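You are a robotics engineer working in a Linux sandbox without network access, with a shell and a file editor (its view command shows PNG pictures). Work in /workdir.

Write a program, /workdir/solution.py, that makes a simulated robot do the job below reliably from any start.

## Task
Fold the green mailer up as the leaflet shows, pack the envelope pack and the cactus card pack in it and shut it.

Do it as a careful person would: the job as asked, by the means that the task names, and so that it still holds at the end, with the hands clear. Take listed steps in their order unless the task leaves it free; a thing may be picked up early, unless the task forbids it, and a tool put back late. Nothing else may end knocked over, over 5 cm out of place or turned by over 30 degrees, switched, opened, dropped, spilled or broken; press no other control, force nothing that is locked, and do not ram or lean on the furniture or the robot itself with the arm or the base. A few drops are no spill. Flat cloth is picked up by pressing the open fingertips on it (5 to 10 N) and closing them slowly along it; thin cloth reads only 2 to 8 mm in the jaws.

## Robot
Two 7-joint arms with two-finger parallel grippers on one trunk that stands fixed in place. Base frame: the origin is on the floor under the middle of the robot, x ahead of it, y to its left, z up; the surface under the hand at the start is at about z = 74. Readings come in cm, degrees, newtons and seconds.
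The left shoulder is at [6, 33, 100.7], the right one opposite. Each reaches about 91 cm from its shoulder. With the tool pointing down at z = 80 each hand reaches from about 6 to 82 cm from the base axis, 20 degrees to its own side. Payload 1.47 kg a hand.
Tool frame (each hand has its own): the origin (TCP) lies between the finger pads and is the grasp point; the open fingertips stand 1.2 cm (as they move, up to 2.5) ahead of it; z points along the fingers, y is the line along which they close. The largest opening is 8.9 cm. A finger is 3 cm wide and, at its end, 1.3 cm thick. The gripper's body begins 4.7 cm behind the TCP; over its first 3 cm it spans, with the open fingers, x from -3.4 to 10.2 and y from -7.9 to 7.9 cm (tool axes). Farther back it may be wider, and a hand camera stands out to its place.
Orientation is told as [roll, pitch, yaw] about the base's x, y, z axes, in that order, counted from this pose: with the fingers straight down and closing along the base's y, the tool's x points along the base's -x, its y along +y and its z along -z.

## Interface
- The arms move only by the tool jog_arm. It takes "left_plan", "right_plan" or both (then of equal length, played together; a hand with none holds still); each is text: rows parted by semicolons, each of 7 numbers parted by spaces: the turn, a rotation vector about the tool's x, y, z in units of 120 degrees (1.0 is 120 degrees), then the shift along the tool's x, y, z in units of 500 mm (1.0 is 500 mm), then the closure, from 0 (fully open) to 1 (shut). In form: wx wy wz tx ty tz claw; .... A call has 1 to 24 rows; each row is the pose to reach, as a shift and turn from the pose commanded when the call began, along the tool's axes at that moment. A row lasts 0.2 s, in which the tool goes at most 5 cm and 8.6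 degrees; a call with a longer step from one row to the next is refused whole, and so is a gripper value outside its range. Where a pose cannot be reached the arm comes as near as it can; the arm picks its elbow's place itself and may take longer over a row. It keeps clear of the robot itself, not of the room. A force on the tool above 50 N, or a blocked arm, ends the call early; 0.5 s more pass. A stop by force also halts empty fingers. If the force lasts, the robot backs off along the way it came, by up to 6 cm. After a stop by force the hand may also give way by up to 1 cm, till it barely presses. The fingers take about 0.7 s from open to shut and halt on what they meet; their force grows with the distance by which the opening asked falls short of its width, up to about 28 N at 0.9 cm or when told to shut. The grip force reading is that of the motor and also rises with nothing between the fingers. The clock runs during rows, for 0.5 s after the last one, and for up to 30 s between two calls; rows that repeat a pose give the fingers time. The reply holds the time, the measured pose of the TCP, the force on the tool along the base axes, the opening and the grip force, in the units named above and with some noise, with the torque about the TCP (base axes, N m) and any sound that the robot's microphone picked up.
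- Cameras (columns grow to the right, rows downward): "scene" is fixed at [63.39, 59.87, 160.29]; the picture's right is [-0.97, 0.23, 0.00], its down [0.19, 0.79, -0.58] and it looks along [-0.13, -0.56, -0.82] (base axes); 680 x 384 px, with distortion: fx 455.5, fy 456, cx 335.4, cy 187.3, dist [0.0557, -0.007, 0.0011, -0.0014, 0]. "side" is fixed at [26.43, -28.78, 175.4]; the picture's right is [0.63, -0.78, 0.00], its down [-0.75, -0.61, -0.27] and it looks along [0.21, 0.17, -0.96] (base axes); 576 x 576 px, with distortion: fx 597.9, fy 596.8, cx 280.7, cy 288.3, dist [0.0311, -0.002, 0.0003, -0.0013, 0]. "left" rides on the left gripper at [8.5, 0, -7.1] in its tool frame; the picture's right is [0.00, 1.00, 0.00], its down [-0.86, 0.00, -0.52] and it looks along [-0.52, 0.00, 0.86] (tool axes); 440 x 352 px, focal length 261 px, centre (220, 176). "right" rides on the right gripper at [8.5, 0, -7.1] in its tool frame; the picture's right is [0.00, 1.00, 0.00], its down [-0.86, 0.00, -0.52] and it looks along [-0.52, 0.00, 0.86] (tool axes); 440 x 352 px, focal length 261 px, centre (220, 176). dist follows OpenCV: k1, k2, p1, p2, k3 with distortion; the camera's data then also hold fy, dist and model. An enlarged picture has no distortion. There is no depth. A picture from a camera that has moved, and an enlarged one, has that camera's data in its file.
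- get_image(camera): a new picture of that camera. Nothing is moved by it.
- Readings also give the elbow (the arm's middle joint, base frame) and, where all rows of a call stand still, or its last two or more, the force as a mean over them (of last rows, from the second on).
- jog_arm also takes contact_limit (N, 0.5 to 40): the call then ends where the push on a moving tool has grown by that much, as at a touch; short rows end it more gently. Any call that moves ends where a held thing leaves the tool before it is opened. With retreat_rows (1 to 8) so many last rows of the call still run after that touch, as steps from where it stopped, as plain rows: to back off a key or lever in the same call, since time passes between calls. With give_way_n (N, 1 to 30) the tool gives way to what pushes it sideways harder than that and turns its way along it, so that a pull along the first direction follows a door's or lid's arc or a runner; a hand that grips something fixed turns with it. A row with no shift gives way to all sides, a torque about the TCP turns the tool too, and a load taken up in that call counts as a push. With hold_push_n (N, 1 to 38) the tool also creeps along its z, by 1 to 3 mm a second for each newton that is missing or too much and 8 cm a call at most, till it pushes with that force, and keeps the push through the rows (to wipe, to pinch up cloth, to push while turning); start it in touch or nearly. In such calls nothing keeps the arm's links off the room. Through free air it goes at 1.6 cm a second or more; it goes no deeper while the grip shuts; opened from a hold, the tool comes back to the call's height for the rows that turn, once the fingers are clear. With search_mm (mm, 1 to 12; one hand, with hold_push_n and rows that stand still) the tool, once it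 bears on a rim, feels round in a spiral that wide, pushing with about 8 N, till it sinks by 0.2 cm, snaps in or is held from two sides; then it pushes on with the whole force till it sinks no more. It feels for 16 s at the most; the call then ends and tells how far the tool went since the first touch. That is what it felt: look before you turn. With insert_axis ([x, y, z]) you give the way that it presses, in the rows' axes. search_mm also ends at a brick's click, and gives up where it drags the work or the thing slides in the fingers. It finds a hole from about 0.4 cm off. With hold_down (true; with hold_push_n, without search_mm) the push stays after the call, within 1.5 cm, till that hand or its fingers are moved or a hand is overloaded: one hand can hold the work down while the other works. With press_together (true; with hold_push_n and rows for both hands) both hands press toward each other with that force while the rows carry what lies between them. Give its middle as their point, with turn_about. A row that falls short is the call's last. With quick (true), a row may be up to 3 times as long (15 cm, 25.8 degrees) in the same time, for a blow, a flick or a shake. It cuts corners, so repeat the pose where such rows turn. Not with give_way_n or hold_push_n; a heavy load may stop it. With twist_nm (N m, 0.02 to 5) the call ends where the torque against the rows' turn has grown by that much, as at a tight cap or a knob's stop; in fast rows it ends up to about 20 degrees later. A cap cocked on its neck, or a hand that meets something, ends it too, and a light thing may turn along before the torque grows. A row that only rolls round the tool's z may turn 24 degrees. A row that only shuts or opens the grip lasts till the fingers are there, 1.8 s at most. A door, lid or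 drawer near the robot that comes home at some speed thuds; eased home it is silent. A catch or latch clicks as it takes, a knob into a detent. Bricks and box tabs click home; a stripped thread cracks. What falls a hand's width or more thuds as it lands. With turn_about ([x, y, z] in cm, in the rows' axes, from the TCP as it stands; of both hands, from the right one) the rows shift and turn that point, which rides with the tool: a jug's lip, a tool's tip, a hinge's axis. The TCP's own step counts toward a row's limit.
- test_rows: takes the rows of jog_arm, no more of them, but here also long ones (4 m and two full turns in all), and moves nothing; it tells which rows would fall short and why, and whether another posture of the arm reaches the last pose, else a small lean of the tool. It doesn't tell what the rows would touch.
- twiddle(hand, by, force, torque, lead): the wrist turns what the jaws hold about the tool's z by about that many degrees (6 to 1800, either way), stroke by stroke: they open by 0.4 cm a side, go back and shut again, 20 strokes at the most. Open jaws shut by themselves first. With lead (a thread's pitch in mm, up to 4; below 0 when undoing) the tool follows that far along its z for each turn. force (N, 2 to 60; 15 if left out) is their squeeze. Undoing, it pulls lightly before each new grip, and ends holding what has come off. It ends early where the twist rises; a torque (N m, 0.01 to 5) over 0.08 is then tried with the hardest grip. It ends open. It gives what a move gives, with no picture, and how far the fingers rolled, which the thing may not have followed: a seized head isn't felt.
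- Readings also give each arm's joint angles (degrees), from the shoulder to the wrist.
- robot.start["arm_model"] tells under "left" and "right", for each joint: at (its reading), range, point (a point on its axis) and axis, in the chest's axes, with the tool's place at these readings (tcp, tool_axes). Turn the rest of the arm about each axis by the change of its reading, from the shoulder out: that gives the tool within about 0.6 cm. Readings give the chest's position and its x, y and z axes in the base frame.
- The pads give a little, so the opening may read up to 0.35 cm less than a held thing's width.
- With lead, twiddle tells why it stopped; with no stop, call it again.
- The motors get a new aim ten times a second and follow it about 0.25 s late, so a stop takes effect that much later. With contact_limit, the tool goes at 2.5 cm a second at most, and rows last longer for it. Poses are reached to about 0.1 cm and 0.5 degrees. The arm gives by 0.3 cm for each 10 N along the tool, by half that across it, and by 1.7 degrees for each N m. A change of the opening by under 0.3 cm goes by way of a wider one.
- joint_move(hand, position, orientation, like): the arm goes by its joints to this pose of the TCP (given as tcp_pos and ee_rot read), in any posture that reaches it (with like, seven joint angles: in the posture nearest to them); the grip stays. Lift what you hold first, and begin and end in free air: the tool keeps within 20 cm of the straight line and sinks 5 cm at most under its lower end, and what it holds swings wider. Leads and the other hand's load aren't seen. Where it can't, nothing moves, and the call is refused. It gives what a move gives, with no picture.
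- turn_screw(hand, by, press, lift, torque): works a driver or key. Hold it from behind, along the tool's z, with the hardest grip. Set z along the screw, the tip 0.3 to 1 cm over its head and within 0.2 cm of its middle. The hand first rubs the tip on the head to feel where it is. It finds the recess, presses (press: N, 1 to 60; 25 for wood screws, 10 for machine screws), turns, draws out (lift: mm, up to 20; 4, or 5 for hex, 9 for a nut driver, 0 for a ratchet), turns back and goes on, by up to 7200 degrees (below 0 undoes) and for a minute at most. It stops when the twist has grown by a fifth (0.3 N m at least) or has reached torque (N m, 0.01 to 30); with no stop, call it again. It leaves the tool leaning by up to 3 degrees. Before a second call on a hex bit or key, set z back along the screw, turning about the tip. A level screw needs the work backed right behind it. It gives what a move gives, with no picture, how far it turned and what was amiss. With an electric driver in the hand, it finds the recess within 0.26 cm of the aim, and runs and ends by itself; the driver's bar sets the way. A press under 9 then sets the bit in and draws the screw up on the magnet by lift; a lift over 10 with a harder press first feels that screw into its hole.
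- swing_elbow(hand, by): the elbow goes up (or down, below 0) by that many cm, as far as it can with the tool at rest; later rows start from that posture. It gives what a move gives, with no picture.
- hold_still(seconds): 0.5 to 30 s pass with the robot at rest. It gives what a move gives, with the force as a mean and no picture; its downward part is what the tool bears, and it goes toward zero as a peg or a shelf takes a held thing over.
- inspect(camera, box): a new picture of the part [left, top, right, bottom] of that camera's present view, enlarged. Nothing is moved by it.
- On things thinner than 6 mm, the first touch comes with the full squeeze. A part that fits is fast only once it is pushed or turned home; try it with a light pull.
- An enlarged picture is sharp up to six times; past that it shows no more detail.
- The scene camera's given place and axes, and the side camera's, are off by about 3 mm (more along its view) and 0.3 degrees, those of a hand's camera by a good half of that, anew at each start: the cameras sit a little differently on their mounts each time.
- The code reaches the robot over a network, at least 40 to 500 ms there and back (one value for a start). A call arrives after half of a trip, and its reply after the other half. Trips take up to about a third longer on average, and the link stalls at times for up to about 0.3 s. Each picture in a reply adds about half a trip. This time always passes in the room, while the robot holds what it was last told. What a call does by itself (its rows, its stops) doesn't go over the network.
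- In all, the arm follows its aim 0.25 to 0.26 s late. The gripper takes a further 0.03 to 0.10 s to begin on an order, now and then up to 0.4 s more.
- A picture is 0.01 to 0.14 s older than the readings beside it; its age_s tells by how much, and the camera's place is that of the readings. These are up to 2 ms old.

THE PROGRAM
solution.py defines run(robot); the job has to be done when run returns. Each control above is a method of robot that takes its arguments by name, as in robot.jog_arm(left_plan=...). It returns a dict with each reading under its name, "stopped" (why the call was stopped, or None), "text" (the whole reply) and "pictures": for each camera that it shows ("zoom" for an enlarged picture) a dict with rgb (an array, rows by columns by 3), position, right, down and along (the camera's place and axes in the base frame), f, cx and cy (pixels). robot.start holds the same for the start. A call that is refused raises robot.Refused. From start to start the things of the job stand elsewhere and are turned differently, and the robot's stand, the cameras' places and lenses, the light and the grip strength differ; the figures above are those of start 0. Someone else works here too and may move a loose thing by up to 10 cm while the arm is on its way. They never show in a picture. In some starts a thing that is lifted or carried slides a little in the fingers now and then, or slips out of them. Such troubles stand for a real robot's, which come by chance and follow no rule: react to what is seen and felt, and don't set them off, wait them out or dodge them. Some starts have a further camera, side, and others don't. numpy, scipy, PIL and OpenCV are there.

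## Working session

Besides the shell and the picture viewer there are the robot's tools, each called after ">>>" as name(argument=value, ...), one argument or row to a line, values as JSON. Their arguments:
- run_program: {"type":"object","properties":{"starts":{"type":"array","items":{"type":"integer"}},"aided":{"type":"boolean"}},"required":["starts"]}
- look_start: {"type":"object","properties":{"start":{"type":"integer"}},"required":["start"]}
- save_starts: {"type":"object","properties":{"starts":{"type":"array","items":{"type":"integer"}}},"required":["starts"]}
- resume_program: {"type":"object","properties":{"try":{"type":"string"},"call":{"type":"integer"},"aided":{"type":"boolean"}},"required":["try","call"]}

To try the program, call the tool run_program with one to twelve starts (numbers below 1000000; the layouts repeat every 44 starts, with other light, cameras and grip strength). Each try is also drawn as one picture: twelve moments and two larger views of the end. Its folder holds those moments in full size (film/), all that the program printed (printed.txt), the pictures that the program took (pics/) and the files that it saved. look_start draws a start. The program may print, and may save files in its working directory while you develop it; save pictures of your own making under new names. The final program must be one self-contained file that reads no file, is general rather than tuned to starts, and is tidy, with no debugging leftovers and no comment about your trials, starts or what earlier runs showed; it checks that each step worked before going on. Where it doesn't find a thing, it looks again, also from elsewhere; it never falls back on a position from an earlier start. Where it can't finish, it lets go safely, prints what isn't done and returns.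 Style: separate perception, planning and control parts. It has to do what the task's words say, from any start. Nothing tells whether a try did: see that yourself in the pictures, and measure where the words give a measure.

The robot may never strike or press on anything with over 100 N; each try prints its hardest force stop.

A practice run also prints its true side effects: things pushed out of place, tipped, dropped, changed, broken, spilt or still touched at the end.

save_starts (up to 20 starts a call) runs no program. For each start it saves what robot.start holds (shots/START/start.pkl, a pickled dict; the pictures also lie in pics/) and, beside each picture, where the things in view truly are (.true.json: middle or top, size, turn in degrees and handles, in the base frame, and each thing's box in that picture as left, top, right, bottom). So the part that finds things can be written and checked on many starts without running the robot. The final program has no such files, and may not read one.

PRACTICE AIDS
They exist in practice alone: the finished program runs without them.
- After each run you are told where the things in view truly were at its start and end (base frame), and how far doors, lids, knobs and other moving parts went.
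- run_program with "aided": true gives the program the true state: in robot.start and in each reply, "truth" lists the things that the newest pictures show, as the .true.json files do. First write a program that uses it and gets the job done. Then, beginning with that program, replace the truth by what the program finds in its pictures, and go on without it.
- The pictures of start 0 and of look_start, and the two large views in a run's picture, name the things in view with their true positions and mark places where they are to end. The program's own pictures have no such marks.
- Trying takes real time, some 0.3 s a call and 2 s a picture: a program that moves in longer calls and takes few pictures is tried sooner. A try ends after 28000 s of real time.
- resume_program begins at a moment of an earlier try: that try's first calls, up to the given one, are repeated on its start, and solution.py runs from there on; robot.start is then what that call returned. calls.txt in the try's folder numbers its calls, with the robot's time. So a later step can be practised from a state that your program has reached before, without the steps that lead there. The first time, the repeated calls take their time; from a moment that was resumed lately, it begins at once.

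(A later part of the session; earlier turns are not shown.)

>>> run_program(
  starts=[3,4,14,16],
  aided=true,
)

```text
start 3: the program ran to its end; ended at 700 s after 415 calls; force stops 8, the hardest at 50 N; side effects: none; picture: runs/049_start3/film.png
truly, at the start (base frame, cm): green mailer middle [60.2, 31.1, 74.2], turned -116.0 degrees; envelope pack middle [47.6, -1.7, 74.8], turned 79.0 degrees; green mailer inside top [60.5, 30.9, 74.3], turned -116.0 degrees; cactus card pack middle [57.2, -13.8, 74.9], turned -152.0 degrees; green mailer front wall middle [52.2, 34.9, 74.2], turned to 0.1 degrees (shut 90.0, open 0.0); green mailer right inner wall middle [52.1, 14.4, 74.1], turned to 0.1 degrees (shut 90.0, open 0.0); green mailer left front ear middle [57.4, 45.1, 74.3], turned to -0.0 degrees (shut 90.0, open 0.0); green mailer right front ear middle [47.4, 24.6, 74.1], turned to 0.7 degrees (shut 90.0, open 0.0); green mailer right wall top middle [53.5, 17.3, 74.1], turned to 0.2 degrees (shut 90.0, open 0.0); green mailer left outer wall middle [65.5, 41.9, 74.2], turned to -1.2 degrees (shut 90.0, open 0.0); green mailer right outer wall middle [54.9, 20.2, 74.1], turned to 0.5 degrees (shut 90.0, open 0.0); green mailer right back ear middle [63.0, 17.0, 74.1], turned to 0.6 degrees (shut 90.0, open 0.0); green mailer left wall top middle [66.9, 44.8, 74.2], turned to -0.2 degrees (shut 90.0, open 0.0); green mailer left inner wall middle [68.3, 47.7, 74.2], turned to -0.0 degrees (shut 90.0, open 0.0); mailer leaflet middle [82.3, -6.9, 87.3], turned -98.0 degrees; green mailer back wall middle [68.1, 27.2, 74.2], turned to -0.0 degrees (shut 90.0, open 0.0)
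truly, at the end (base frame, cm): green mailer middle [63.8, 36.9, 74.3], turned -133.0 degrees; envelope pack middle [46.0, -26.8, 74.8], turned 89.0 degrees; green mailer inside top [64.1, 36.7, 74.4], turned -133.0 degrees; cactus card pack middle [59.0, -26.5, 74.9], turned -90.0 degrees; green mailer right front ear middle [49.6, 34.5, 74.1], turned to 0.8 degrees (shut 90.0, open 0.0); green mailer right inner wall middle [51.2, 23.4, 74.2], turned to 0.2 degrees (shut 90.0, open 0.0); green mailer right wall top middle [53.3, 25.7, 74.2], turned to 0.2 degrees (shut 90.0, open 0.0); green mailer right outer wall middle [55.5, 28.1, 74.2], turned to 0.5 degrees (shut 90.0, open 0.0); green mailer front wall middle [57.3, 42.9, 74.2], turned to 0.6 degrees (shut 90.0, open 0.0)
truly, parts that move: green mailer front wall turns from 90 (shut) to 0 (open) degrees: 0.1 at the start, 0.1 to 0.1 on the way, 0.1 at the end; green mailer right inner wall turns from 90 (shut) to 0 (open) degrees: 0.1 at the start, 0.1 to 0.1 on the way, 0.1 at the end; green mailer left front ear turns from 90 (shut) to 0 (open) degrees: -0 at the start, -0 to -0 on the way, -0 at the end; green mailer right front ear turns from 90 (shut) to 0 (open) degrees: 0.7 at the start, 0.7 to 0.7 on the way, 0.7 at the end; green mailer right wall top turns from 90 (shut) to 0 (open) degrees: 0.2 at the start, 0.2 to 0.2 on the way, 0.2 at the end; green mailer left outer wall turns from 90 (shut) to 0 (open) degrees: -1.2 at the start, -1.2 to -1.2 on the way, -1.2 at the end; green mailer right outer wall turns from 90 (shut) to 0 (open) degrees: 0.5 at the start, 0.5 to 0.5 on the way, 0.5 at the end; green mailer right back ear turns from 90 (shut) to 0 (open) degrees: 0.6 at the start, 0.6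 to 0.6 on the way, 0.6 at the end
CRASH g:1476 < fly:845 < look:951 < locate_blank:1008 < lay_out_blank:1134 < g:1542 < attempt:1047 < run:1438 < run:1553 TimeoutError('dev time limit')

start 4: the program ran to its end; ended at 700 s after 270 calls; force stops 0; side effects: mailer front is still touched; mailer right front ear is still touched; mailer leaflet is still touched; picture: runs/049_start4/film.png
truly, at the start (base frame, cm): green mailer middle [52.6, 8.0, 74.2], turned -119.0 degrees; envelope pack middle [54.9, -24.9, 74.8], turned -127.0 degrees; green mailer inside top [53.0, 7.8, 74.3], turned -119.0 degrees; cactus card pack middle [33.4, -19.6, 74.9], turned 130.0 degrees; mailer leaflet middle [73.4, -16.8, 87.3], turned -91.0 degrees; green mailer front wall middle [44.9, 12.2, 74.1], turned to 0.0 degrees (shut 90.0, open 0.0); green mailer right front ear middle [39.5, 2.1, 74.1], turned to -0.0 degrees (shut 90.0, open 0.0); green mailer left front ear middle [50.5, 22.2, 74.1], turned to -0.0 degrees (shut 90.0, open 0.0); green mailer right outer wall middle [46.8, -2.6, 74.2], turned to -0.0 degrees (shut 90.0, open 0.0); green mailer left outer wall middle [58.4, 18.6, 74.2], turned to -0.0 degrees (shut 90.0, open 0.0); green mailer right wall top middle [45.3, -5.5, 74.2], turned to -0.0 degrees (shut 90.0, open 0.0); green mailer back wall middle [60.4, 3.7, 74.3], turned to -0.0 degrees (shut 90.0, open 0.0); green mailer left wall top middle [60.0, 21.4, 74.2], turned to -0.0 degrees (shut 90.0, open 0.0); green mailer right inner wall middle [43.7, -8.3, 74.2], turned to -0.0 degrees (shut 90.0, open 0.0); green mailer right back ear middle [54.8, -6.2, 74.3], turned to -0.0 degrees (shut 90.0, open 0.0); green mailer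 right lid wing middle [63.2, -9.8, 74.3], turned to 0.5 degrees (shut 90.0, open 0.0)
truly, at the end (base frame, cm): green mailer middle [50.9, 9.0, 74.2], turned -119.0 degrees; envelope pack middle [43.6, -26.6, 74.8], turned -90.0 degrees; green mailer inside top [51.2, 8.8, 74.3], turned -119.0 degrees; cactus card pack middle [30.5, -26.7, 74.9], turned 90.0 degrees; green mailer right front ear middle [37.7, 3.2, 74.1], turned to 0.0 degrees (shut 90.0, open 0.0); green mailer right lid wing middle [61.4, -8.8, 74.3], turned to 0.4 degrees (shut 90.0, open 0.0); green mailer front wall middle [43.1, 13.3, 74.1], turned to 0.7 degrees (shut 90.0, open 0.0); green mailer lid middle [66.3, 0.5, 74.3], turned to -0.7 degrees (shut 90.0, open 0.0); green mailer right outer wall middle [45.0, -1.6, 74.2], turned to 0.1 degrees (shut 90.0, open 0.0); green mailer right back ear middle [53.0, -5.2, 74.3], turned to -0.1 degrees (shut 90.0, open 0.0); green mailer tuck flap middle [73.6, -3.6, 74.3], turned to 0.1 degrees (shut 90.0, open 0.0); green mailer back wall middle [58.6, 4.7, 74.3], turned to -0.1 degrees (shut 90.0, open 0.0); green mailer right wall top middle [43.5, -4.4, 74.2], turned to -0.1 degrees (shut 90.0, open 0.0); mailer leaflet middle [72.2, -15.8, 87.3], turned -90.0 degrees; green mailer right inner wall middle [41.9, -7.2, 74.2], turned to -0.1 degrees (shut 90.0, open 0.0); green mailer left lid wing middle [71.5, 9.6, 74.3], turned to -0.0 degrees (shut 90.0, open 0.0)
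truly, parts that move: green mailer front wall turns from 90 (shut) to 0 (open) degrees: 0 at the start, 0 to 0 on the way, 0 at the end; green mailer right front ear turns from 90 (shut) to 0 (open) degrees: -0 at the start, -0 to 0.1 on the way, 0.1 at the end; green mailer left front ear turns from 90 (shut) to 0 (open) degrees: -0 at the start, -0 to -0 on the way, -0 at the end; green mailer right outer wall turns from 90 (shut) to 0 (open) degrees: -0 at the start, -0 to 0.1 on the way, 0.1 at the end; green mailer left outer wall turns from 90 (shut) to 0 (open) degrees: -0 at the start, -0 to -0 on the way, -0 at the end; green mailer right wall top turns from 90 (shut) to 0 (open) degrees: -0 at the start, -0 to -0 on the way, -0 at the end; green mailer back wall turns from 90 (shut) to 0 (open) degrees: -0 at the start, -0 to -0 on the way, -0 at the end; green mailer left wall top turns from 90 (shut) to 0 (open) degrees: -0 at the start, -0 to -0 on the way, -0 at the end
CRASH g:1476 < _call:912 < move:780 < pull_out:1171 < lay_out_blank:1138 < g:1542 < attempt:1047 < run:1438 < run:1553 TimeoutError('dev time limit')

start 14: the program ran to its end; ended at 259 s after 139 calls; force stops 0; side effects: none; picture: runs/049_start14/film.png
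truly, at the start (base frame, cm): green mailer middle [49.9, 33.8, 74.2], turned -6.0 degrees; envelope pack middle [57.4, 2.7, 74.8], turned -12.0 degrees; green mailer inside top [49.9, 34.2, 74.3], turned -6.0 degrees; cactus card pack middle [41.2, -7.0, 74.9], turned -114.0 degrees; green mailer left wall top middle [34.7, 35.5, 74.1], turned to 0.0 degrees (shut 90.0, open 0.0); green mailer left outer wall middle [37.9, 35.1, 74.1], turned to 0.2 degrees (shut 90.0, open 0.0); green mailer left inner wall middle [31.5, 35.8, 74.1], turned to 0.0 degrees (shut 90.0, open 0.0); green mailer left back ear middle [39.5, 43.7, 74.1], turned to -0.0 degrees (shut 90.0, open 0.0); green mailer left front ear middle [37.6, 26.4, 74.1], turned to 0.1 degrees (shut 90.0, open 0.0); green mailer front wall middle [48.9, 25.0, 74.1], turned to 0.0 degrees (shut 90.0, open 0.0); mailer leaflet middle [77.0, 8.9, 87.3], turned -88.0 degrees; green mailer back wall middle [50.9, 42.6, 74.2], turned to -0.3 degrees (shut 90.0, open 0.0); green mailer left lid wing middle [41.4, 52.6, 74.1], turned to 0.2 degrees (shut 90.0, open 0.0); green mailer right front ear middle [60.3, 23.9, 74.2], turned to -0.0 degrees (shut 90.0, open 0.0); green mailer lid middle [51.8, 51.3, 74.1], turned to -0.1 degrees (shut 90.0, open 0.0); green mailer right outer wall middle [61.9, 32.5, 74.3], turned to 0.9 degrees (shut 90.0, open 0.0)
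truly, at the end (base frame, cm): green mailer middle [48.2, 37.8, 74.1], turned 4.0 degrees; envelope pack middle [48.5, -24.6, 74.8], turned -90.0 degrees; green mailer inside top [48.2, 38.2, 74.2], turned 4.0 degrees; cactus card pack middle [35.4, -23.8, 74.9], turned -90.0 degrees; green mailer left wall top middle [32.9, 36.7, 74.1], turned to 0.4 degrees (shut 90.0, open 0.0); green mailer left outer wall middle [36.2, 37.0, 74.1], turned to -0.1 degrees (shut 90.0, open 0.0); green mailer left inner wall middle [29.8, 36.5, 74.1], turned to 0.0 degrees (shut 90.0, open 0.0); green mailer left back ear middle [36.2, 45.7, 74.2], turned to 0.7 degrees (shut 90.0, open 0.0); green mailer left front ear middle [37.4, 28.3, 74.1], turned to 0.2 degrees (shut 90.0, open 0.0); green mailer back wall middle [47.6, 46.6, 74.1], turned to -0.1 degrees (shut 90.0, open 0.0); green mailer left lid wing middle [36.5, 54.8, 74.1], turned to 0.6 degrees (shut 90.0, open 0.0); green mailer front wall middle [48.8, 29.0, 74.1], turned to 0.1 degrees (shut 90.0, open 0.0); tea towel middle [50.5, -44.8, 74.1]; green mailer lid middle [47.0, 55.4, 74.1], turned to -0.5 degrees (shut 90.0, open 0.0); green mailer right outer wall middle [60.3, 38.6, 74.2], turned to 1.5 degrees (shut 90.0, open 0.0); green mailer right back ear middle [59.0, 47.3, 74.2], turned to -0.0 degrees (shut 90.0, open 0.0)
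truly, parts that move: green mailer left wall top turns from 90 (shut) to 0 (open) degrees: 0 at the start, 0 to 0 on the way, 0 at the end; green mailer left outer wall turns from 90 (shut) to 0 (open) degrees: 0.2 at the start, -0 to 0.2 on the way, -0 at the end; green mailer left inner wall turns from 90 (shut) to 0 (open) degrees: 0 at the start, 0 to 0 on the way, 0 at the end; green mailer left back ear turns from 90 (shut) to 0 (open) degrees: -0 at the start, -0 to -0 on the way, -0 at the end; green mailer left front ear turns from 90 (shut) to 0 (open) degrees: 0.1 at the start, 0.1 to 0.5 on the way, 0.5 at the end; green mailer front wall turns from 90 (shut) to 0 (open) degrees: 0 at the start, 0 to 0 on the way, 0 at the end; green mailer back wall turns from 90 (shut) to 0 (open) degrees: -0.3 at the start, -0.3 to -0.3 on the way, -0.3 at the end; green mailer left lid wing turns from 90 (shut) to 0 (open) degrees: 0.2 at the start, 0.2 to 0.2 on the way, 0.2 at the end
Not done from laying out the blank on: the right arm was stopped: out of reach

start 16: the program ran to its end; ended at 701 s after 305 calls; force stops 0; side effects: none; picture: runs/049_start16/film.png
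truly, at the start (base frame, cm): green mailer middle [52.5, 29.4, 74.2], turned -122.0 degrees; envelope pack middle [53.9, -5.7, 74.8], turned 61.0 degrees; green mailer inside top [52.8, 29.2, 74.3], turned -122.0 degrees; cactus card pack middle [47.0, -18.1, 74.9], turned -33.0 degrees; green mailer right inner wall middle [42.7, 13.7, 74.1], turned to 0.0 degrees (shut 90.0, open 0.0); green mailer right front ear middle [39.1, 24.3, 74.1], turned to 0.9 degrees (shut 90.0, open 0.0); green mailer right outer wall middle [46.1, 19.2, 74.1], turned to 0.9 degrees (shut 90.0, open 0.0); green mailer right wall top middle [44.4, 16.4, 74.1], turned to 0.0 degrees (shut 90.0, open 0.0); green mailer right back ear middle [53.8, 15.1, 74.1], turned to 0.8 degrees (shut 90.0, open 0.0); green mailer front wall middle [45.0, 34.1, 74.2], turned to 0.1 degrees (shut 90.0, open 0.0); green mailer right lid wing middle [62.0, 11.1, 74.2], turned to 0.2 degrees (shut 90.0, open 0.0); mailer leaflet middle [77.4, -8.0, 87.3], turned -99.0 degrees; green mailer back wall middle [60.0, 24.8, 74.2], turned to 0.0 degrees (shut 90.0, open 0.0); green mailer left front ear middle [51.1, 43.7, 74.4], turned to -0.0 degrees (shut 90.0, open 0.0); green mailer left outer wall middle [58.9, 39.7, 74.3], turned to -1.4 degrees (shut 90.0, open 0.0); green mailer lid middle [67.4, 20.2, 74.3], turned to 0.6 degrees (shut 90.0, open 0.0)
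truly, at the end (base frame, cm): green mailer middle [58.1, 35.4, 74.3], turned -129.0 degrees; envelope pack middle [54.3, -26.6, 74.8], turned 90.0 degrees; green mailer inside top [58.4, 35.1, 74.4], turned -129.0 degrees; cactus card pack middle [41.4, -26.9, 74.9], turned -90.0 degrees; green mailer right lid wing middle [65.1, 16.0, 74.2], turned to 0.7 degrees (shut 90.0, open 0.0); green mailer tuck flap middle [78.2, 18.9, 74.6], turned to 0.6 degrees (shut 90.0, open 0.0); green mailer lid middle [71.7, 24.2, 74.4], turned to 0.8 degrees (shut 90.0, open 0.0); green mailer right back ear middle [57.5, 21.0, 74.1], turned to 1.3 degrees (shut 90.0, open 0.0); green mailer back wall middle [64.9, 29.8, 74.3], turned to 0.1 degrees (shut 90.0, open 0.0); green mailer left lid wing middle [78.5, 32.2, 74.6], turned to -0.2 degrees (shut 90.0, open 0.0); mailer leaflet middle [81.7, -5.1, 87.3], turned -90.0 degrees; green mailer right outer wall middle [50.4, 26.0, 74.1], turned to 1.3 degrees (shut 90.0, open 0.0); green mailer right wall top middle [48.4, 23.6, 74.1], turned to -0.0 degrees (shut 90.0, open 0.0); green mailer left back ear middle [72.1, 38.7, 74.5], turned to -0.4 degrees (shut 90.0, open 0.0); green mailer right inner wall middle [46.3, 21.1, 74.1], turned to 0.1 degrees (shut 90.0, open 0.0); green mailer left outer wall middle [65.8, 44.7, 74.5], turned to -1.5 degrees (shut 90.0, open 0.0)
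truly, parts that move: green mailer right inner wall turns from 90 (shut) to 0 (open) degrees: 0 at the start, 0 to 0 on the way, 0 at the end; green mailer right front ear turns from 90 (shut) to 0 (open) degrees: 0.9 at the start, 0.9 to 0.9 on the way, 0.9 at the end; green mailer right outer wall turns from 90 (shut) to 0 (open) degrees: 0.9 at the start, 0.9 to 0.9 on the way, 0.9 at the end; green mailer right wall top turns from 90 (shut) to 0 (open) degrees: 0 at the start, 0 to 0 on the way, 0 at the end; green mailer right back ear turns from 90 (shut) to 0 (open) degrees: 0.8 at the start, 0.8 to 0.8 on the way, 0.8 at the end; green mailer front wall turns from 90 (shut) to 0 (open) degrees: 0.1 at the start, 0.1 to 0.1 on the way, 0.1 at the end; green mailer right lid wing turns from 90 (shut) to 0 (open) degrees: 0.2 at the start, 0.2 to 0.2 on the way, 0.2 at the end; green mailer back wall turns from 90 (shut) to 0 (open) degrees: 0 at the start, 0 to 0 on the way, 0 at the end
CRASH g:1476 < _call:912 < move:780 < both:795 < go:800 < pull_out:1164 < lay_out_blank:1138 < g:1542 < attempt:1047 < run:1438 < run:1553 TimeoutError('dev time limit')
```

```bash
cd /workdir && for s in 3 14; do echo == $s; sed -n '/#### 2/,$p' runs/049_start$s/log.txt | grep -v "fit call" | cut -c1-200 | head -42; done
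```

```text
== 3
#### 2 laying out the blank call 45 t=65
  * stand err(-0.27,-0.10|-0.1) 82.1,-7.0|-98
  * pinch t=68 way 150 depth 7.7 stop [76.9 12.4 79. ] hold [53.5 25.8 74.2]
51 73s pull_out:1163 R(10.0,20.7,21.2)w7.4 GM(62.8,32.6,74.2|-123/1) 
53 76s pull_out:1164 R(9.4,22.7,5.1)w0.0 
56 83s pull_out:1166 L(11.1,-4.0,0.1)w0.0 
60 88s pull_out:1171 L(10.9,-3.9,0.2)w0.0F(5,-6,35) 
61 90s pull_out:1171 L(10.9,-4.0,0.2)w0.0F(3,3,34) GM(63.3,32.7,74.2|-124/1) 
62 91s pull_out:1171 L(10.9,-4.0,0.1)w0.0F(2,11,36) 
63 93s pull_out:1171 L(11.0,-4.0,0.1)w0.0F(2,13,36) 
64 94s pull_out:1171 L(11.1,-4.1,0.1)w0.0F(0,15,36) GM(62.6,33.3,74.2|-124/1) ML(81.9,-6.2,87.3|-98) 
65 95s pull_out:1171 L(11.0,-4.1,0.0)w0.0F(1,18,36) R(9.5,23.5,5.3)w0.0F(0,-3,3) 
66 97s pull_out:1171 L(11.0,-4.4,0.3)w0.0F(0,18,37) R(9.5,23.5,5.3)w0.0F(1,-4,3) 
67 102s pull_out:1175 L(11.0,-4.5,0.2)w0.0F(-0,16,38) R(9.1,23.6,5.2)w0.0F(1,-5,3) 
68 104s pull_out:1171 L(11.1,-4.5,0.2)w0.0F(-2,17,37) R(9.1,23.7,5.2)w0.0F(2,-6,3) 
69 109s pull_out:1175 L(11.3,-4.8,0.2)w0.0F(-2,15,38) R(9.2,23.6,5.3)w0.0F(2,-6,3) 
70 111s pull_out:1171 L(11.3,-4.8,0.2)w0.0F(-2,18,36) R(9.3,23.6,5.3)w0.0F(1,-7,3) GM(62.4,33.8,74.2|-125/1) 
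71 112s pull_out:1171 L(11.3,-5.2,0.2)w0.0F(-3,19,37) R(9.3,23.6,5.3)w0.0F(2,-7,3) 
72 118s pull_out:1175 L(11.3,-5.2,0.2)w0.0F(-2,16,38) R(9.2,23.6,5.2)w0.0F(2,-7,3) 
73 119s pull_out:1171 L(11.3,-5.4,0.2)w0.0F(-2,19,37) R(9.2,23.6,5.2)w0.0F(2,-8,3) ML(81.8,-5.7,87.3|-97) 
74 125s pull_out:1175 L(11.3,-5.6,0.1)w0.0F(-2,16,38) R(9.3,23.6,5.2)w0.0F(2,-8,3) 
75 126s pull_out:1171 L(11.4,-5.9,0.1)w0.0F(-2,19,37) R(9.3,23.6,5.2)w0.0F(2,-8,4) 
76 132s pull_out:1175 L(11.3,-6.0,0.2)w0.0F(-2,17,38) R(9.2,23.7,5.2)w0.0F(2,-8,3) ML(82.3,-5.4,87.3|-95) 
77 133s pull_out:1171 L(11.5,-6.1,0.1)w0.0F(-2,18,37) R(9.2,23.7,5.2)w0.0F(2,-8,4) 
78 138s pull_out:1175 L(11.4,-6.2,0.0)w0.0F(-2,16,39) R(9.1,23.9,5.3)w0.0F(2,-8,4) 
79 140s pull_out:1171 L(11.4,-6.5,0.1)w0.0F(-2,20,36) R(9.1,23.9,5.3)w0.0F(2,-8,4) 
80 146s pull_out:1175 L(11.6,-6.7,0.2)w0.0F(-1,16,38) R(9.2,23.9,5.3)w0.0F(2,-7,4) ML(83.0,-5.1,87.3|-93) 
81 147s pull_out:1171 L(11.7,-6.7,0.1)w0.0F(-2,18,37) R(8.8,24.1,5.3)w0.0F(2,-7,4) 
82 152s pull_out:1175 L(11.6,-6.9,0.3)w0.0F(-1,17,38) R(8.7,24.2,5.3)w0.0F(2,-7,4) 
83 154s pull_out:1171 L(11.8,-6.9,0.1)w0.0F(-2,19,37) R(8.7,24.2,5.3)w0.0F(2,-8,4) 
84 159s pull_out:1175 L(11.7,-7.1,0.2)w0.0F(-1,17,39) R(8.7,24.2,5.3)w0.0F(2,-7,4) ML(83.6,-4.7,87.3|-91) 
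85 161s pull_out:1171 L(11.7,-7.2,0.1)w0.0F(-2,20,37) R(8.8,24.3,5.3)w0.0F(2,-8,4) 
86 166s pull_out:1175 L(11.6,-7.2,0.2)w0.0F(-1,17,39) R(8.6,24.3,5.3)w0.0F(2,-8,4) 
87 168s pull_out:1176 L(12.7,-9.3,0.3)w0.0 GM(63.0,34.0,74.3|-126/1) ML(84.6,-4.7,87.3|-90) 
91 173s pull_out:1178 R(9.8,19.9,5.1)w0.0 GM(63.5,34.2,74.2|-127/1) 
94 178s pull_out:1179 R(75.0,22.2,30.1)w0.0 GM(64.0,34.4,74.3|-129/1) 
  * stand err(-0.28,-0.06|0.1) 84.3,-4.8|-90
  * pinch t=181 way 158 depth 9.7 stop [76.4 13.9 79. ] hold [54.3 22.5 74.2]
99 185s pull_out:1162 L(17.1,-25.5,30.0)w8.9 GM(64.5,34.7,74.2|-130/1) 
102 192s pull_out:1164 R(8.5,22.3,5.0)w0.0 GM(65.0,34.9,74.3|-131/1) 
105 198s pull_out:1166 L(16.7,0.1,0.1)w0.0F(-0,-1,3) 
107 201s pull_out:1166 L(16.6,0.1,0.2)w0.0F(3,-7,20) GM(65.5,35.0,74.3|-132/1) 
== 14
#### 2 laying out the blank call 38 t=56
  * stand err(0.01,-0.04|-0.5) 77.0,8.9|-88
  * pinch t=59 way 160 depth 4.2 stop [68.6 27.6 79. ] hold [43.1 37.  74.2]
46 68s pull_out:1164 R(19.2,-4.1,4.9)w0.0 
49 72s pull_out:1166 L(-7.1,2.3,0.1)w0.0 
54 79s pull_out:1171 L(-7.1,2.4,0.2)w0.0F(-5,-8,35) 
55 80s pull_out:1171 L(-7.1,2.4,0.2)w0.0F(4,-10,36) 
56 82s pull_out:1171 L(-7.0,2.5,0.1)w0.0F(9,-11,37) 
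57 83s pull_out:1171 L(-7.2,2.6,0.1)w0.0F(14,-10,36) R(19.4,-4.6,5.1)w0.0F(-3,0,2) 
58 85s pull_out:1171 L(-7.5,2.6,0.1)w0.0F(16,-10,37) R(19.4,-4.7,5.1)w0.0F(-4,0,2) GM(49.7,34.4,74.1|-6) 
59 90s pull_out:1175 L(-7.5,2.5,0.1)w0.0F(13,-8,38) R(19.5,-5.3,5.0)w0.0F(-4,0,2) 
60 92s pull_out:1171 L(-7.6,2.5,0.3)w0.0F(15,-9,37) R(19.6,-5.4,5.1)w0.0F(-3,0,2) 
61 93s pull_out:1171 L(-7.8,2.7,0.2)w0.0F(16,-8,37) R(19.6,-5.9,5.1)w0.0F(-4,0,2) GM(49.4,34.9,74.1|-4) 
62 99s pull_out:1175 L(-7.6,2.7,0.2)w0.0F(15,-7,38) R(19.8,-6.5,5.0)w0.0F(-4,-0,2) 
63 100s pull_out:1171 L(-7.8,2.7,0.1)w0.0F(16,-7,36) R(19.9,-6.6,5.1)w0.0F(-4,0,2) 
64 106s pull_out:1175 L(-7.8,2.7,0.4)w0.0F(13,-6,37) R(19.9,-7.2,5.0)w0.0F(-3,-0,1) GM(49.0,35.4,74.1|-2) 
65 107s pull_out:1171 L(-8.1,2.7,0.2)w0.0F(16,-8,37) R(19.9,-7.3,5.0)w0.0F(-4,1,2) 
66 108s pull_out:1171 L(-8.1,2.7,0.2)w0.0F(17,-8,37) R(19.9,-7.7,5.1)w0.0F(-4,1,2) 
67 114s pull_out:1175 L(-8.0,2.8,0.1)w0.0F(15,-7,38) R(20.0,-8.2,4.9)w0.0F(-4,0,2) GM(48.6,35.9,74.2|0) 
68 115s pull_out:1171 L(-8.2,2.8,0.2)w0.0F(16,-8,36) R(20.1,-8.3,4.9)w0.0F(-5,1,2) 
69 121s pull_out:1175 L(-8.2,2.7,0.2)w0.0F(14,-7,38) R(20.1,-8.9,4.9)w0.0F(-5,1,2) 
70 122s pull_out:1171 L(-8.4,2.8,0.2)w0.0F(16,-8,37) R(20.2,-9.0,4.9)w0.0F(-5,1,2) 
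71 124s pull_out:1171 L(-8.5,2.9,0.2)w0.0F(17,-9,37) R(20.1,-9.0,5.0)w0.0F(-5,1,3) GM(48.2,36.4,74.2|1/1) 
72 129s pull_out:1175 L(-8.5,3.0,0.1)w0.0F(14,-8,38) R(20.0,-9.5,5.0)w0.0F(-5,1,3) ML(77.7,15.3,87.3|-82) 
73 131s pull_out:1171 L(-8.6,2.9,0.1)w0.0F(16,-8,36) R(20.1,-9.6,5.0)w0.0F(-6,1,3) 
74 136s pull_out:1175 L(-8.7,2.9,0.1)w0.0F(14,-8,38) R(20.0,-10.1,5.0)w0.0F(-5,1,3) ML(77.6,15.8,87.3|-82) 
75 138s pull_out:1171 L(-8.9,3.0,0.2)w0.0F(16,-9,37) R(20.0,-10.1,5.0)w0.0F(-6,1,3) 
76 143s pull_out:1175 L(-8.8,3.0,0.1)w0.0F(14,-8,38) R(20.1,-10.3,5.0)w0.0F(-6,1,3) GM(47.8,37.0,74.2|3/1) ML(77.6,16.3,87.3|-82) 
77 145s pull_out:1171 L(-9.0,3.0,0.3)w0.0F(16,-9,36) R(20.0,-10.7,5.0)w0.0F(-6,2,3) 
78 150s pull_out:1175 L(-9.1,3.1,0.0)w0.0F(14,-8,38) R(20.1,-10.8,5.1)w0.0F(-6,1,3) ML(77.5,16.8,87.3|-82) 
79 152s pull_out:1171 L(-9.2,3.3,0.2)w0.0F(17,-10,37) R(20.1,-10.9,5.1)w0.0F(-6,2,3) 
80 157s pull_out:1175 L(-9.3,3.2,0.1)w0.0F(15,-8,38) R(20.0,-11.4,5.1)w0.0F(-6,2,3) 
81 159s pull_out:1176 L(-11.2,2.2,0.7)w0.0 R(19.8,-11.6,5.0)w0.0F(-1,-2,2) GM(48.2,37.8,74.1|4) 
85 164s pull_out:1178 R(16.0,-9.9,4.9)w0.0 
  * stand err(-0.01,0.20|0.2) 77.8,17.3|-83
  * pinch t=174 way 165 depth 4.3 stop [67.6 35.1 79. ] hold [42.4 41.6 74.2]
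95 183s pull_out:1163 R(17.5,-3.3,8.0)w0.0q50,91,-5,24,0,4,6 right hand out of reach, approached as far as the arm can: row 4 (row 4: the arm is stretched; short by 2.9 cm
!!!! both:797 < go:800 < fly:853 < pull_out:1163 < lay_out_blank:1138 Failed('the right arm was stopped: out of reach')
96 184s hands_off:1062 R(17.6,-3.2,7.9)w2.0 
97 186s hands_off:1063 R(12.2,-8.2,11.6)w2.0 
#### 2 laying out the blank call 100 t=191
  * stand err(0.01,-0.03|-0.1) 77.8,17.1|-83
```

```bash
cd /workdir && for s in 4 16; do echo == $s; sed -n '/#### 2/,$p' runs/049_start$s/log.txt | grep -v "fit call" | cut -c1-150 | head -36; done
```

```text
== 4
#### 2 laying out the blank call 38 t=61
  * stand err(-0.15,-0.21|0.3) 73.2,-17.0|-91
  * pinch t=66 way 157 depth 17.4 stop [65.5 -5.2 79. ] hold [43.1  4.  74.2]
46 75s pull_out:1164 R(5.3,17.6,5.0)w0.0 
49 80s pull_out:1166 L(8.1,-6.3,0.2)w0.0 
54 88s pull_out:1171 L(8.1,-6.3,-0.0)w0.0F(-3,-7,35) 
55 89s pull_out:1171 L(8.1,-6.3,-0.0)w0.0F(-4,0,36) 
56 91s pull_out:1171 L(8.3,-6.3,0.2)w0.0F(-4,9,35) 
57 92s pull_out:1171 L(8.2,-6.2,0.2)w0.0F(-4,13,36) 
58 94s pull_out:1171 L(8.0,-6.4,0.2)w0.0F(-4,17,36) R(5.4,17.9,4.9)w0.0F(-0,-2,1) 
59 95s pull_out:1171 L(8.2,-6.7,0.1)w0.0F(-4,17,37) R(5.4,17.9,4.8)w0.0F(0,-3,1) 
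60 101s pull_out:1175 L(8.1,-6.7,0.1)w0.0F(-4,15,39) R(5.4,17.9,4.8)w0.0F(0,-3,1) GM(52.1,8.1,74.2|-118/1) 
61 103s pull_out:1171 L(8.3,-7.1,0.0)w0.0F(-3,18,36) R(5.4,17.9,4.8)w0.0F(0,-3,1) 
62 108s pull_out:1175 L(8.2,-7.2,0.1)w0.0F(-3,17,37) R(5.4,17.8,5.0)w0.0F(1,-4,1) 
63 110s pull_out:1171 L(8.3,-7.3,0.1)w0.0F(-3,18,36) R(5.4,17.8,5.0)w0.0F(1,-4,1) 
64 116s pull_out:1175 L(8.2,-7.3,0.1)w0.0F(-2,17,37) R(5.3,17.9,5.0)w0.0F(1,-4,1) ML(72.9,-16.5,87.3|-91) 
65 117s pull_out:1171 L(8.3,-7.6,0.2)w0.0F(-2,18,36) R(5.3,17.9,5.0)w0.0F(1,-4,1) 
66 123s pull_out:1175 L(8.4,-7.6,0.2)w0.0F(-3,18,37) R(5.4,17.9,5.0)w0.0F(1,-4,1) 
67 124s pull_out:1171 L(8.3,-7.8,0.3)w0.0F(-3,18,37) R(5.5,18.0,4.8)w0.0F(1,-5,2) 
68 130s pull_out:1175 L(8.3,-7.7,0.3)w0.0F(-2,18,37) R(5.5,18.0,4.8)w0.0F(2,-5,2) 
69 131s pull_out:1171 L(8.3,-8.1,0.2)w0.0F(-3,18,36) R(5.5,18.0,4.8)w0.0F(1,-5,1) 
70 137s pull_out:1175 L(8.3,-8.1,0.2)w0.0F(-3,18,37) R(5.5,18.0,4.8)w0.0F(2,-5,2) 
71 139s pull_out:1171 L(8.4,-8.4,0.1)w0.0F(-3,18,36) R(5.5,18.0,4.8)w0.0F(1,-5,2) 
72 144s pull_out:1175 L(8.4,-8.4,0.1)w0.0F(-3,18,36) R(5.5,18.0,4.8)w0.0F(2,-5,2) 
73 146s pull_out:1171 L(8.5,-8.7,0.1)w0.0F(-2,19,37) R(5.5,18.0,4.8)w0.0F(2,-5,2) 
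74 152s pull_out:1175 L(8.5,-8.7,0.1)w0.0F(-2,18,37) R(5.5,18.0,4.8)w0.0F(2,-5,2) 
75 153s pull_out:1171 L(8.5,-8.8,0.1)w0.0F(-2,19,37) R(5.5,18.0,4.8)w0.0F(2,-5,2) 
76 159s pull_out:1175 L(8.5,-8.8,0.1)w0.0F(-2,18,37) R(5.5,18.0,4.9)w0.0F(2,-5,2) 
77 160s pull_out:1171 L(8.6,-9.2,0.3)w0.0F(-2,19,37) R(5.5,18.0,4.9)w0.0F(2,-5,2) 
78 166s pull_out:1175 L(8.7,-9.1,0.3)w0.0F(-3,18,36) R(5.2,18.1,4.9)w0.0F(2,-5,2) 
79 167s pull_out:1171 L(8.8,-9.4,0.1)w0.0F(-3,19,36) R(5.2,18.1,4.9)w0.0F(2,-5,2) 
80 173s pull_out:1175 L(8.8,-9.5,0.1)w0.0F(-3,18,36) R(5.2,18.1,4.9)w0.0F(2,-5,2) 
81 175s pull_out:1171 L(8.7,-9.7,0.1)w0.0F(-3,18,37) R(5.2,18.1,4.9)w0.0F(2,-5,2) 
82 180s pull_out:1175 L(8.7,-9.7,0.1)w0.0F(-3,18,37) R(5.2,18.1,4.9)w0.0F(2,-5,2) 
83 182s pull_out:1171 L(8.8,-9.9,0.1)w0.0F(-2,19,37) R(5.2,18.1,4.9)w0.0F(2,-5,2) 
84 188s pull_out:1175 L(8.8,-9.9,0.1)w0.0F(-3,19,38) R(5.2,18.1,4.9)w0.0F(2,-5,2) 
== 16
#### 2 laying out the blank call 38 t=59
  * stand err(0.30,0.14|0.2) 77.7,-7.9|-99
  * pinch t=62 way 149 depth 5.9 stop [72.6 10.8 79. ] hold [49.7 24.6 74.2]
46 71s pull_out:1164 R(5.1,26.3,5.0)w0.0 GM(54.4,30.5,74.3|-126/1) 
49 76s pull_out:1166 L(7.2,-0.6,0.3)w0.0 
53 82s pull_out:1171 L(7.2,-0.6,0.2)w0.0F(5,-4,35) 
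54 84s pull_out:1171 L(7.2,-0.6,0.2)w0.0F(5,4,35) ML(77.9,-8.0,87.3|-98) 
55 85s pull_out:1171 L(7.0,-0.5,0.2)w0.0F(4,11,35) 
56 87s pull_out:1171 L(7.1,-0.7,0.2)w0.0F(3,14,37) 
57 88s pull_out:1171 L(7.2,-0.9,0.3)w0.0F(3,16,38) R(5.5,26.5,5.2)w0.0F(1,-3,2) 
58 90s pull_out:1171 L(7.2,-1.3,0.1)w0.0F(2,16,38) R(5.6,26.5,5.1)w0.0F(0,-3,2) ML(77.7,-7.5,87.3|-98) 
59 95s pull_out:1175 L(7.2,-1.6,0.2)w0.0F(3,12,38) R(5.6,26.6,5.1)w0.0F(0,-3,2) GM(53.9,30.7,74.2|-125/1) 
60 96s pull_out:1171 L(7.2,-1.9,0.2)w0.0F(2,15,37) R(5.6,26.6,5.1)w0.0F(1,-3,2) 
61 98s pull_out:1171 L(7.2,-2.4,0.2)w0.0F(2,16,37) R(5.5,26.7,5.1)w0.0F(0,-3,2) 
62 99s pull_out:1171 L(7.3,-2.6,0.1)w0.0F(2,16,37) R(5.6,26.7,5.1)w0.0F(1,-3,2) 
63 101s pull_out:1171 L(7.3,-2.9,0.0)w0.0F(2,16,37) R(5.6,26.7,4.9)w0.0F(0,-4,2) ML(78.1,-7.0,87.3|-96) 
64 102s pull_out:1171 L(7.2,-3.4,0.2)w0.0F(3,16,38) R(5.6,26.7,4.9)w0.0F(1,-4,3) 
65 108s pull_out:1175 L(7.3,-3.5,0.2)w0.0F(2,13,38) R(5.6,26.9,4.9)w0.0F(0,-4,2) 
66 109s pull_out:1171 L(7.2,-3.9,0.2)w0.0F(2,16,37) R(5.6,26.9,4.9)w0.0F(1,-4,2) 
67 111s pull_out:1171 L(7.3,-4.3,0.3)w0.0F(2,17,37) R(5.7,26.9,5.0)w0.0F(1,-4,3) 
68 116s pull_out:1175 L(7.3,-4.5,0.2)w0.0F(1,13,38) R(5.7,27.0,5.0)w0.0F(1,-4,3) 
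69 118s pull_out:1171 L(7.3,-4.8,0.2)w0.0F(1,16,36) R(5.7,27.1,5.0)w0.0F(1,-5,3) 
70 119s pull_out:1171 L(7.4,-5.0,0.2)w0.0F(1,17,37) R(5.7,27.1,5.0)w0.0F(1,-5,2) 
71 125s pull_out:1175 L(7.4,-5.3,0.1)w0.0F(1,13,38) R(5.8,27.1,5.0)w0.0F(1,-5,3) ML(78.6,-6.5,87.3|-94) 
72 127s pull_out:1176 L(8.2,-6.8,0.6)w0.0 
76 134s pull_out:1178 R(6.5,22.6,5.0)w0.0 
79 139s pull_out:1179 R(68.2,19.8,30.1)w0.0 GM(53.4,30.3,74.3|-122/1) 
  * stand err(0.45,-0.09|0.5) 79.4,-6.7|-95
  * pinch t=144 way 157 depth 6.0 stop [73.  12.2 79. ] hold [48.3 22.2 74.2]
87 153s pull_out:1164 R(5.0,26.0,5.3)w0.0F(0,-2,3) ML(79.1,-6.7,87.3|-95) 
90 158s pull_out:1166 L(9.3,-0.3,0.2)w0.0 
95 165s pull_out:1171 L(9.6,-0.2,0.2)w0.0F(5,-4,35) 
96 166s pull_out:1171 L(9.6,-0.2,0.2)w0.0F(4,5,35) 
97 168s pull_out:1171 L(9.5,-0.3,0.2)w0.0F(3,12,36) 
98 169s pull_out:1171 L(9.6,-0.4,0.1)w0.0F(2,13,36) 
99 171s pull_out:1171 L(9.7,-0.5,0.2)w0.0F(1,16,37) R(5.4,26.3,5.2)w0.0F(1,-2,3) 
```

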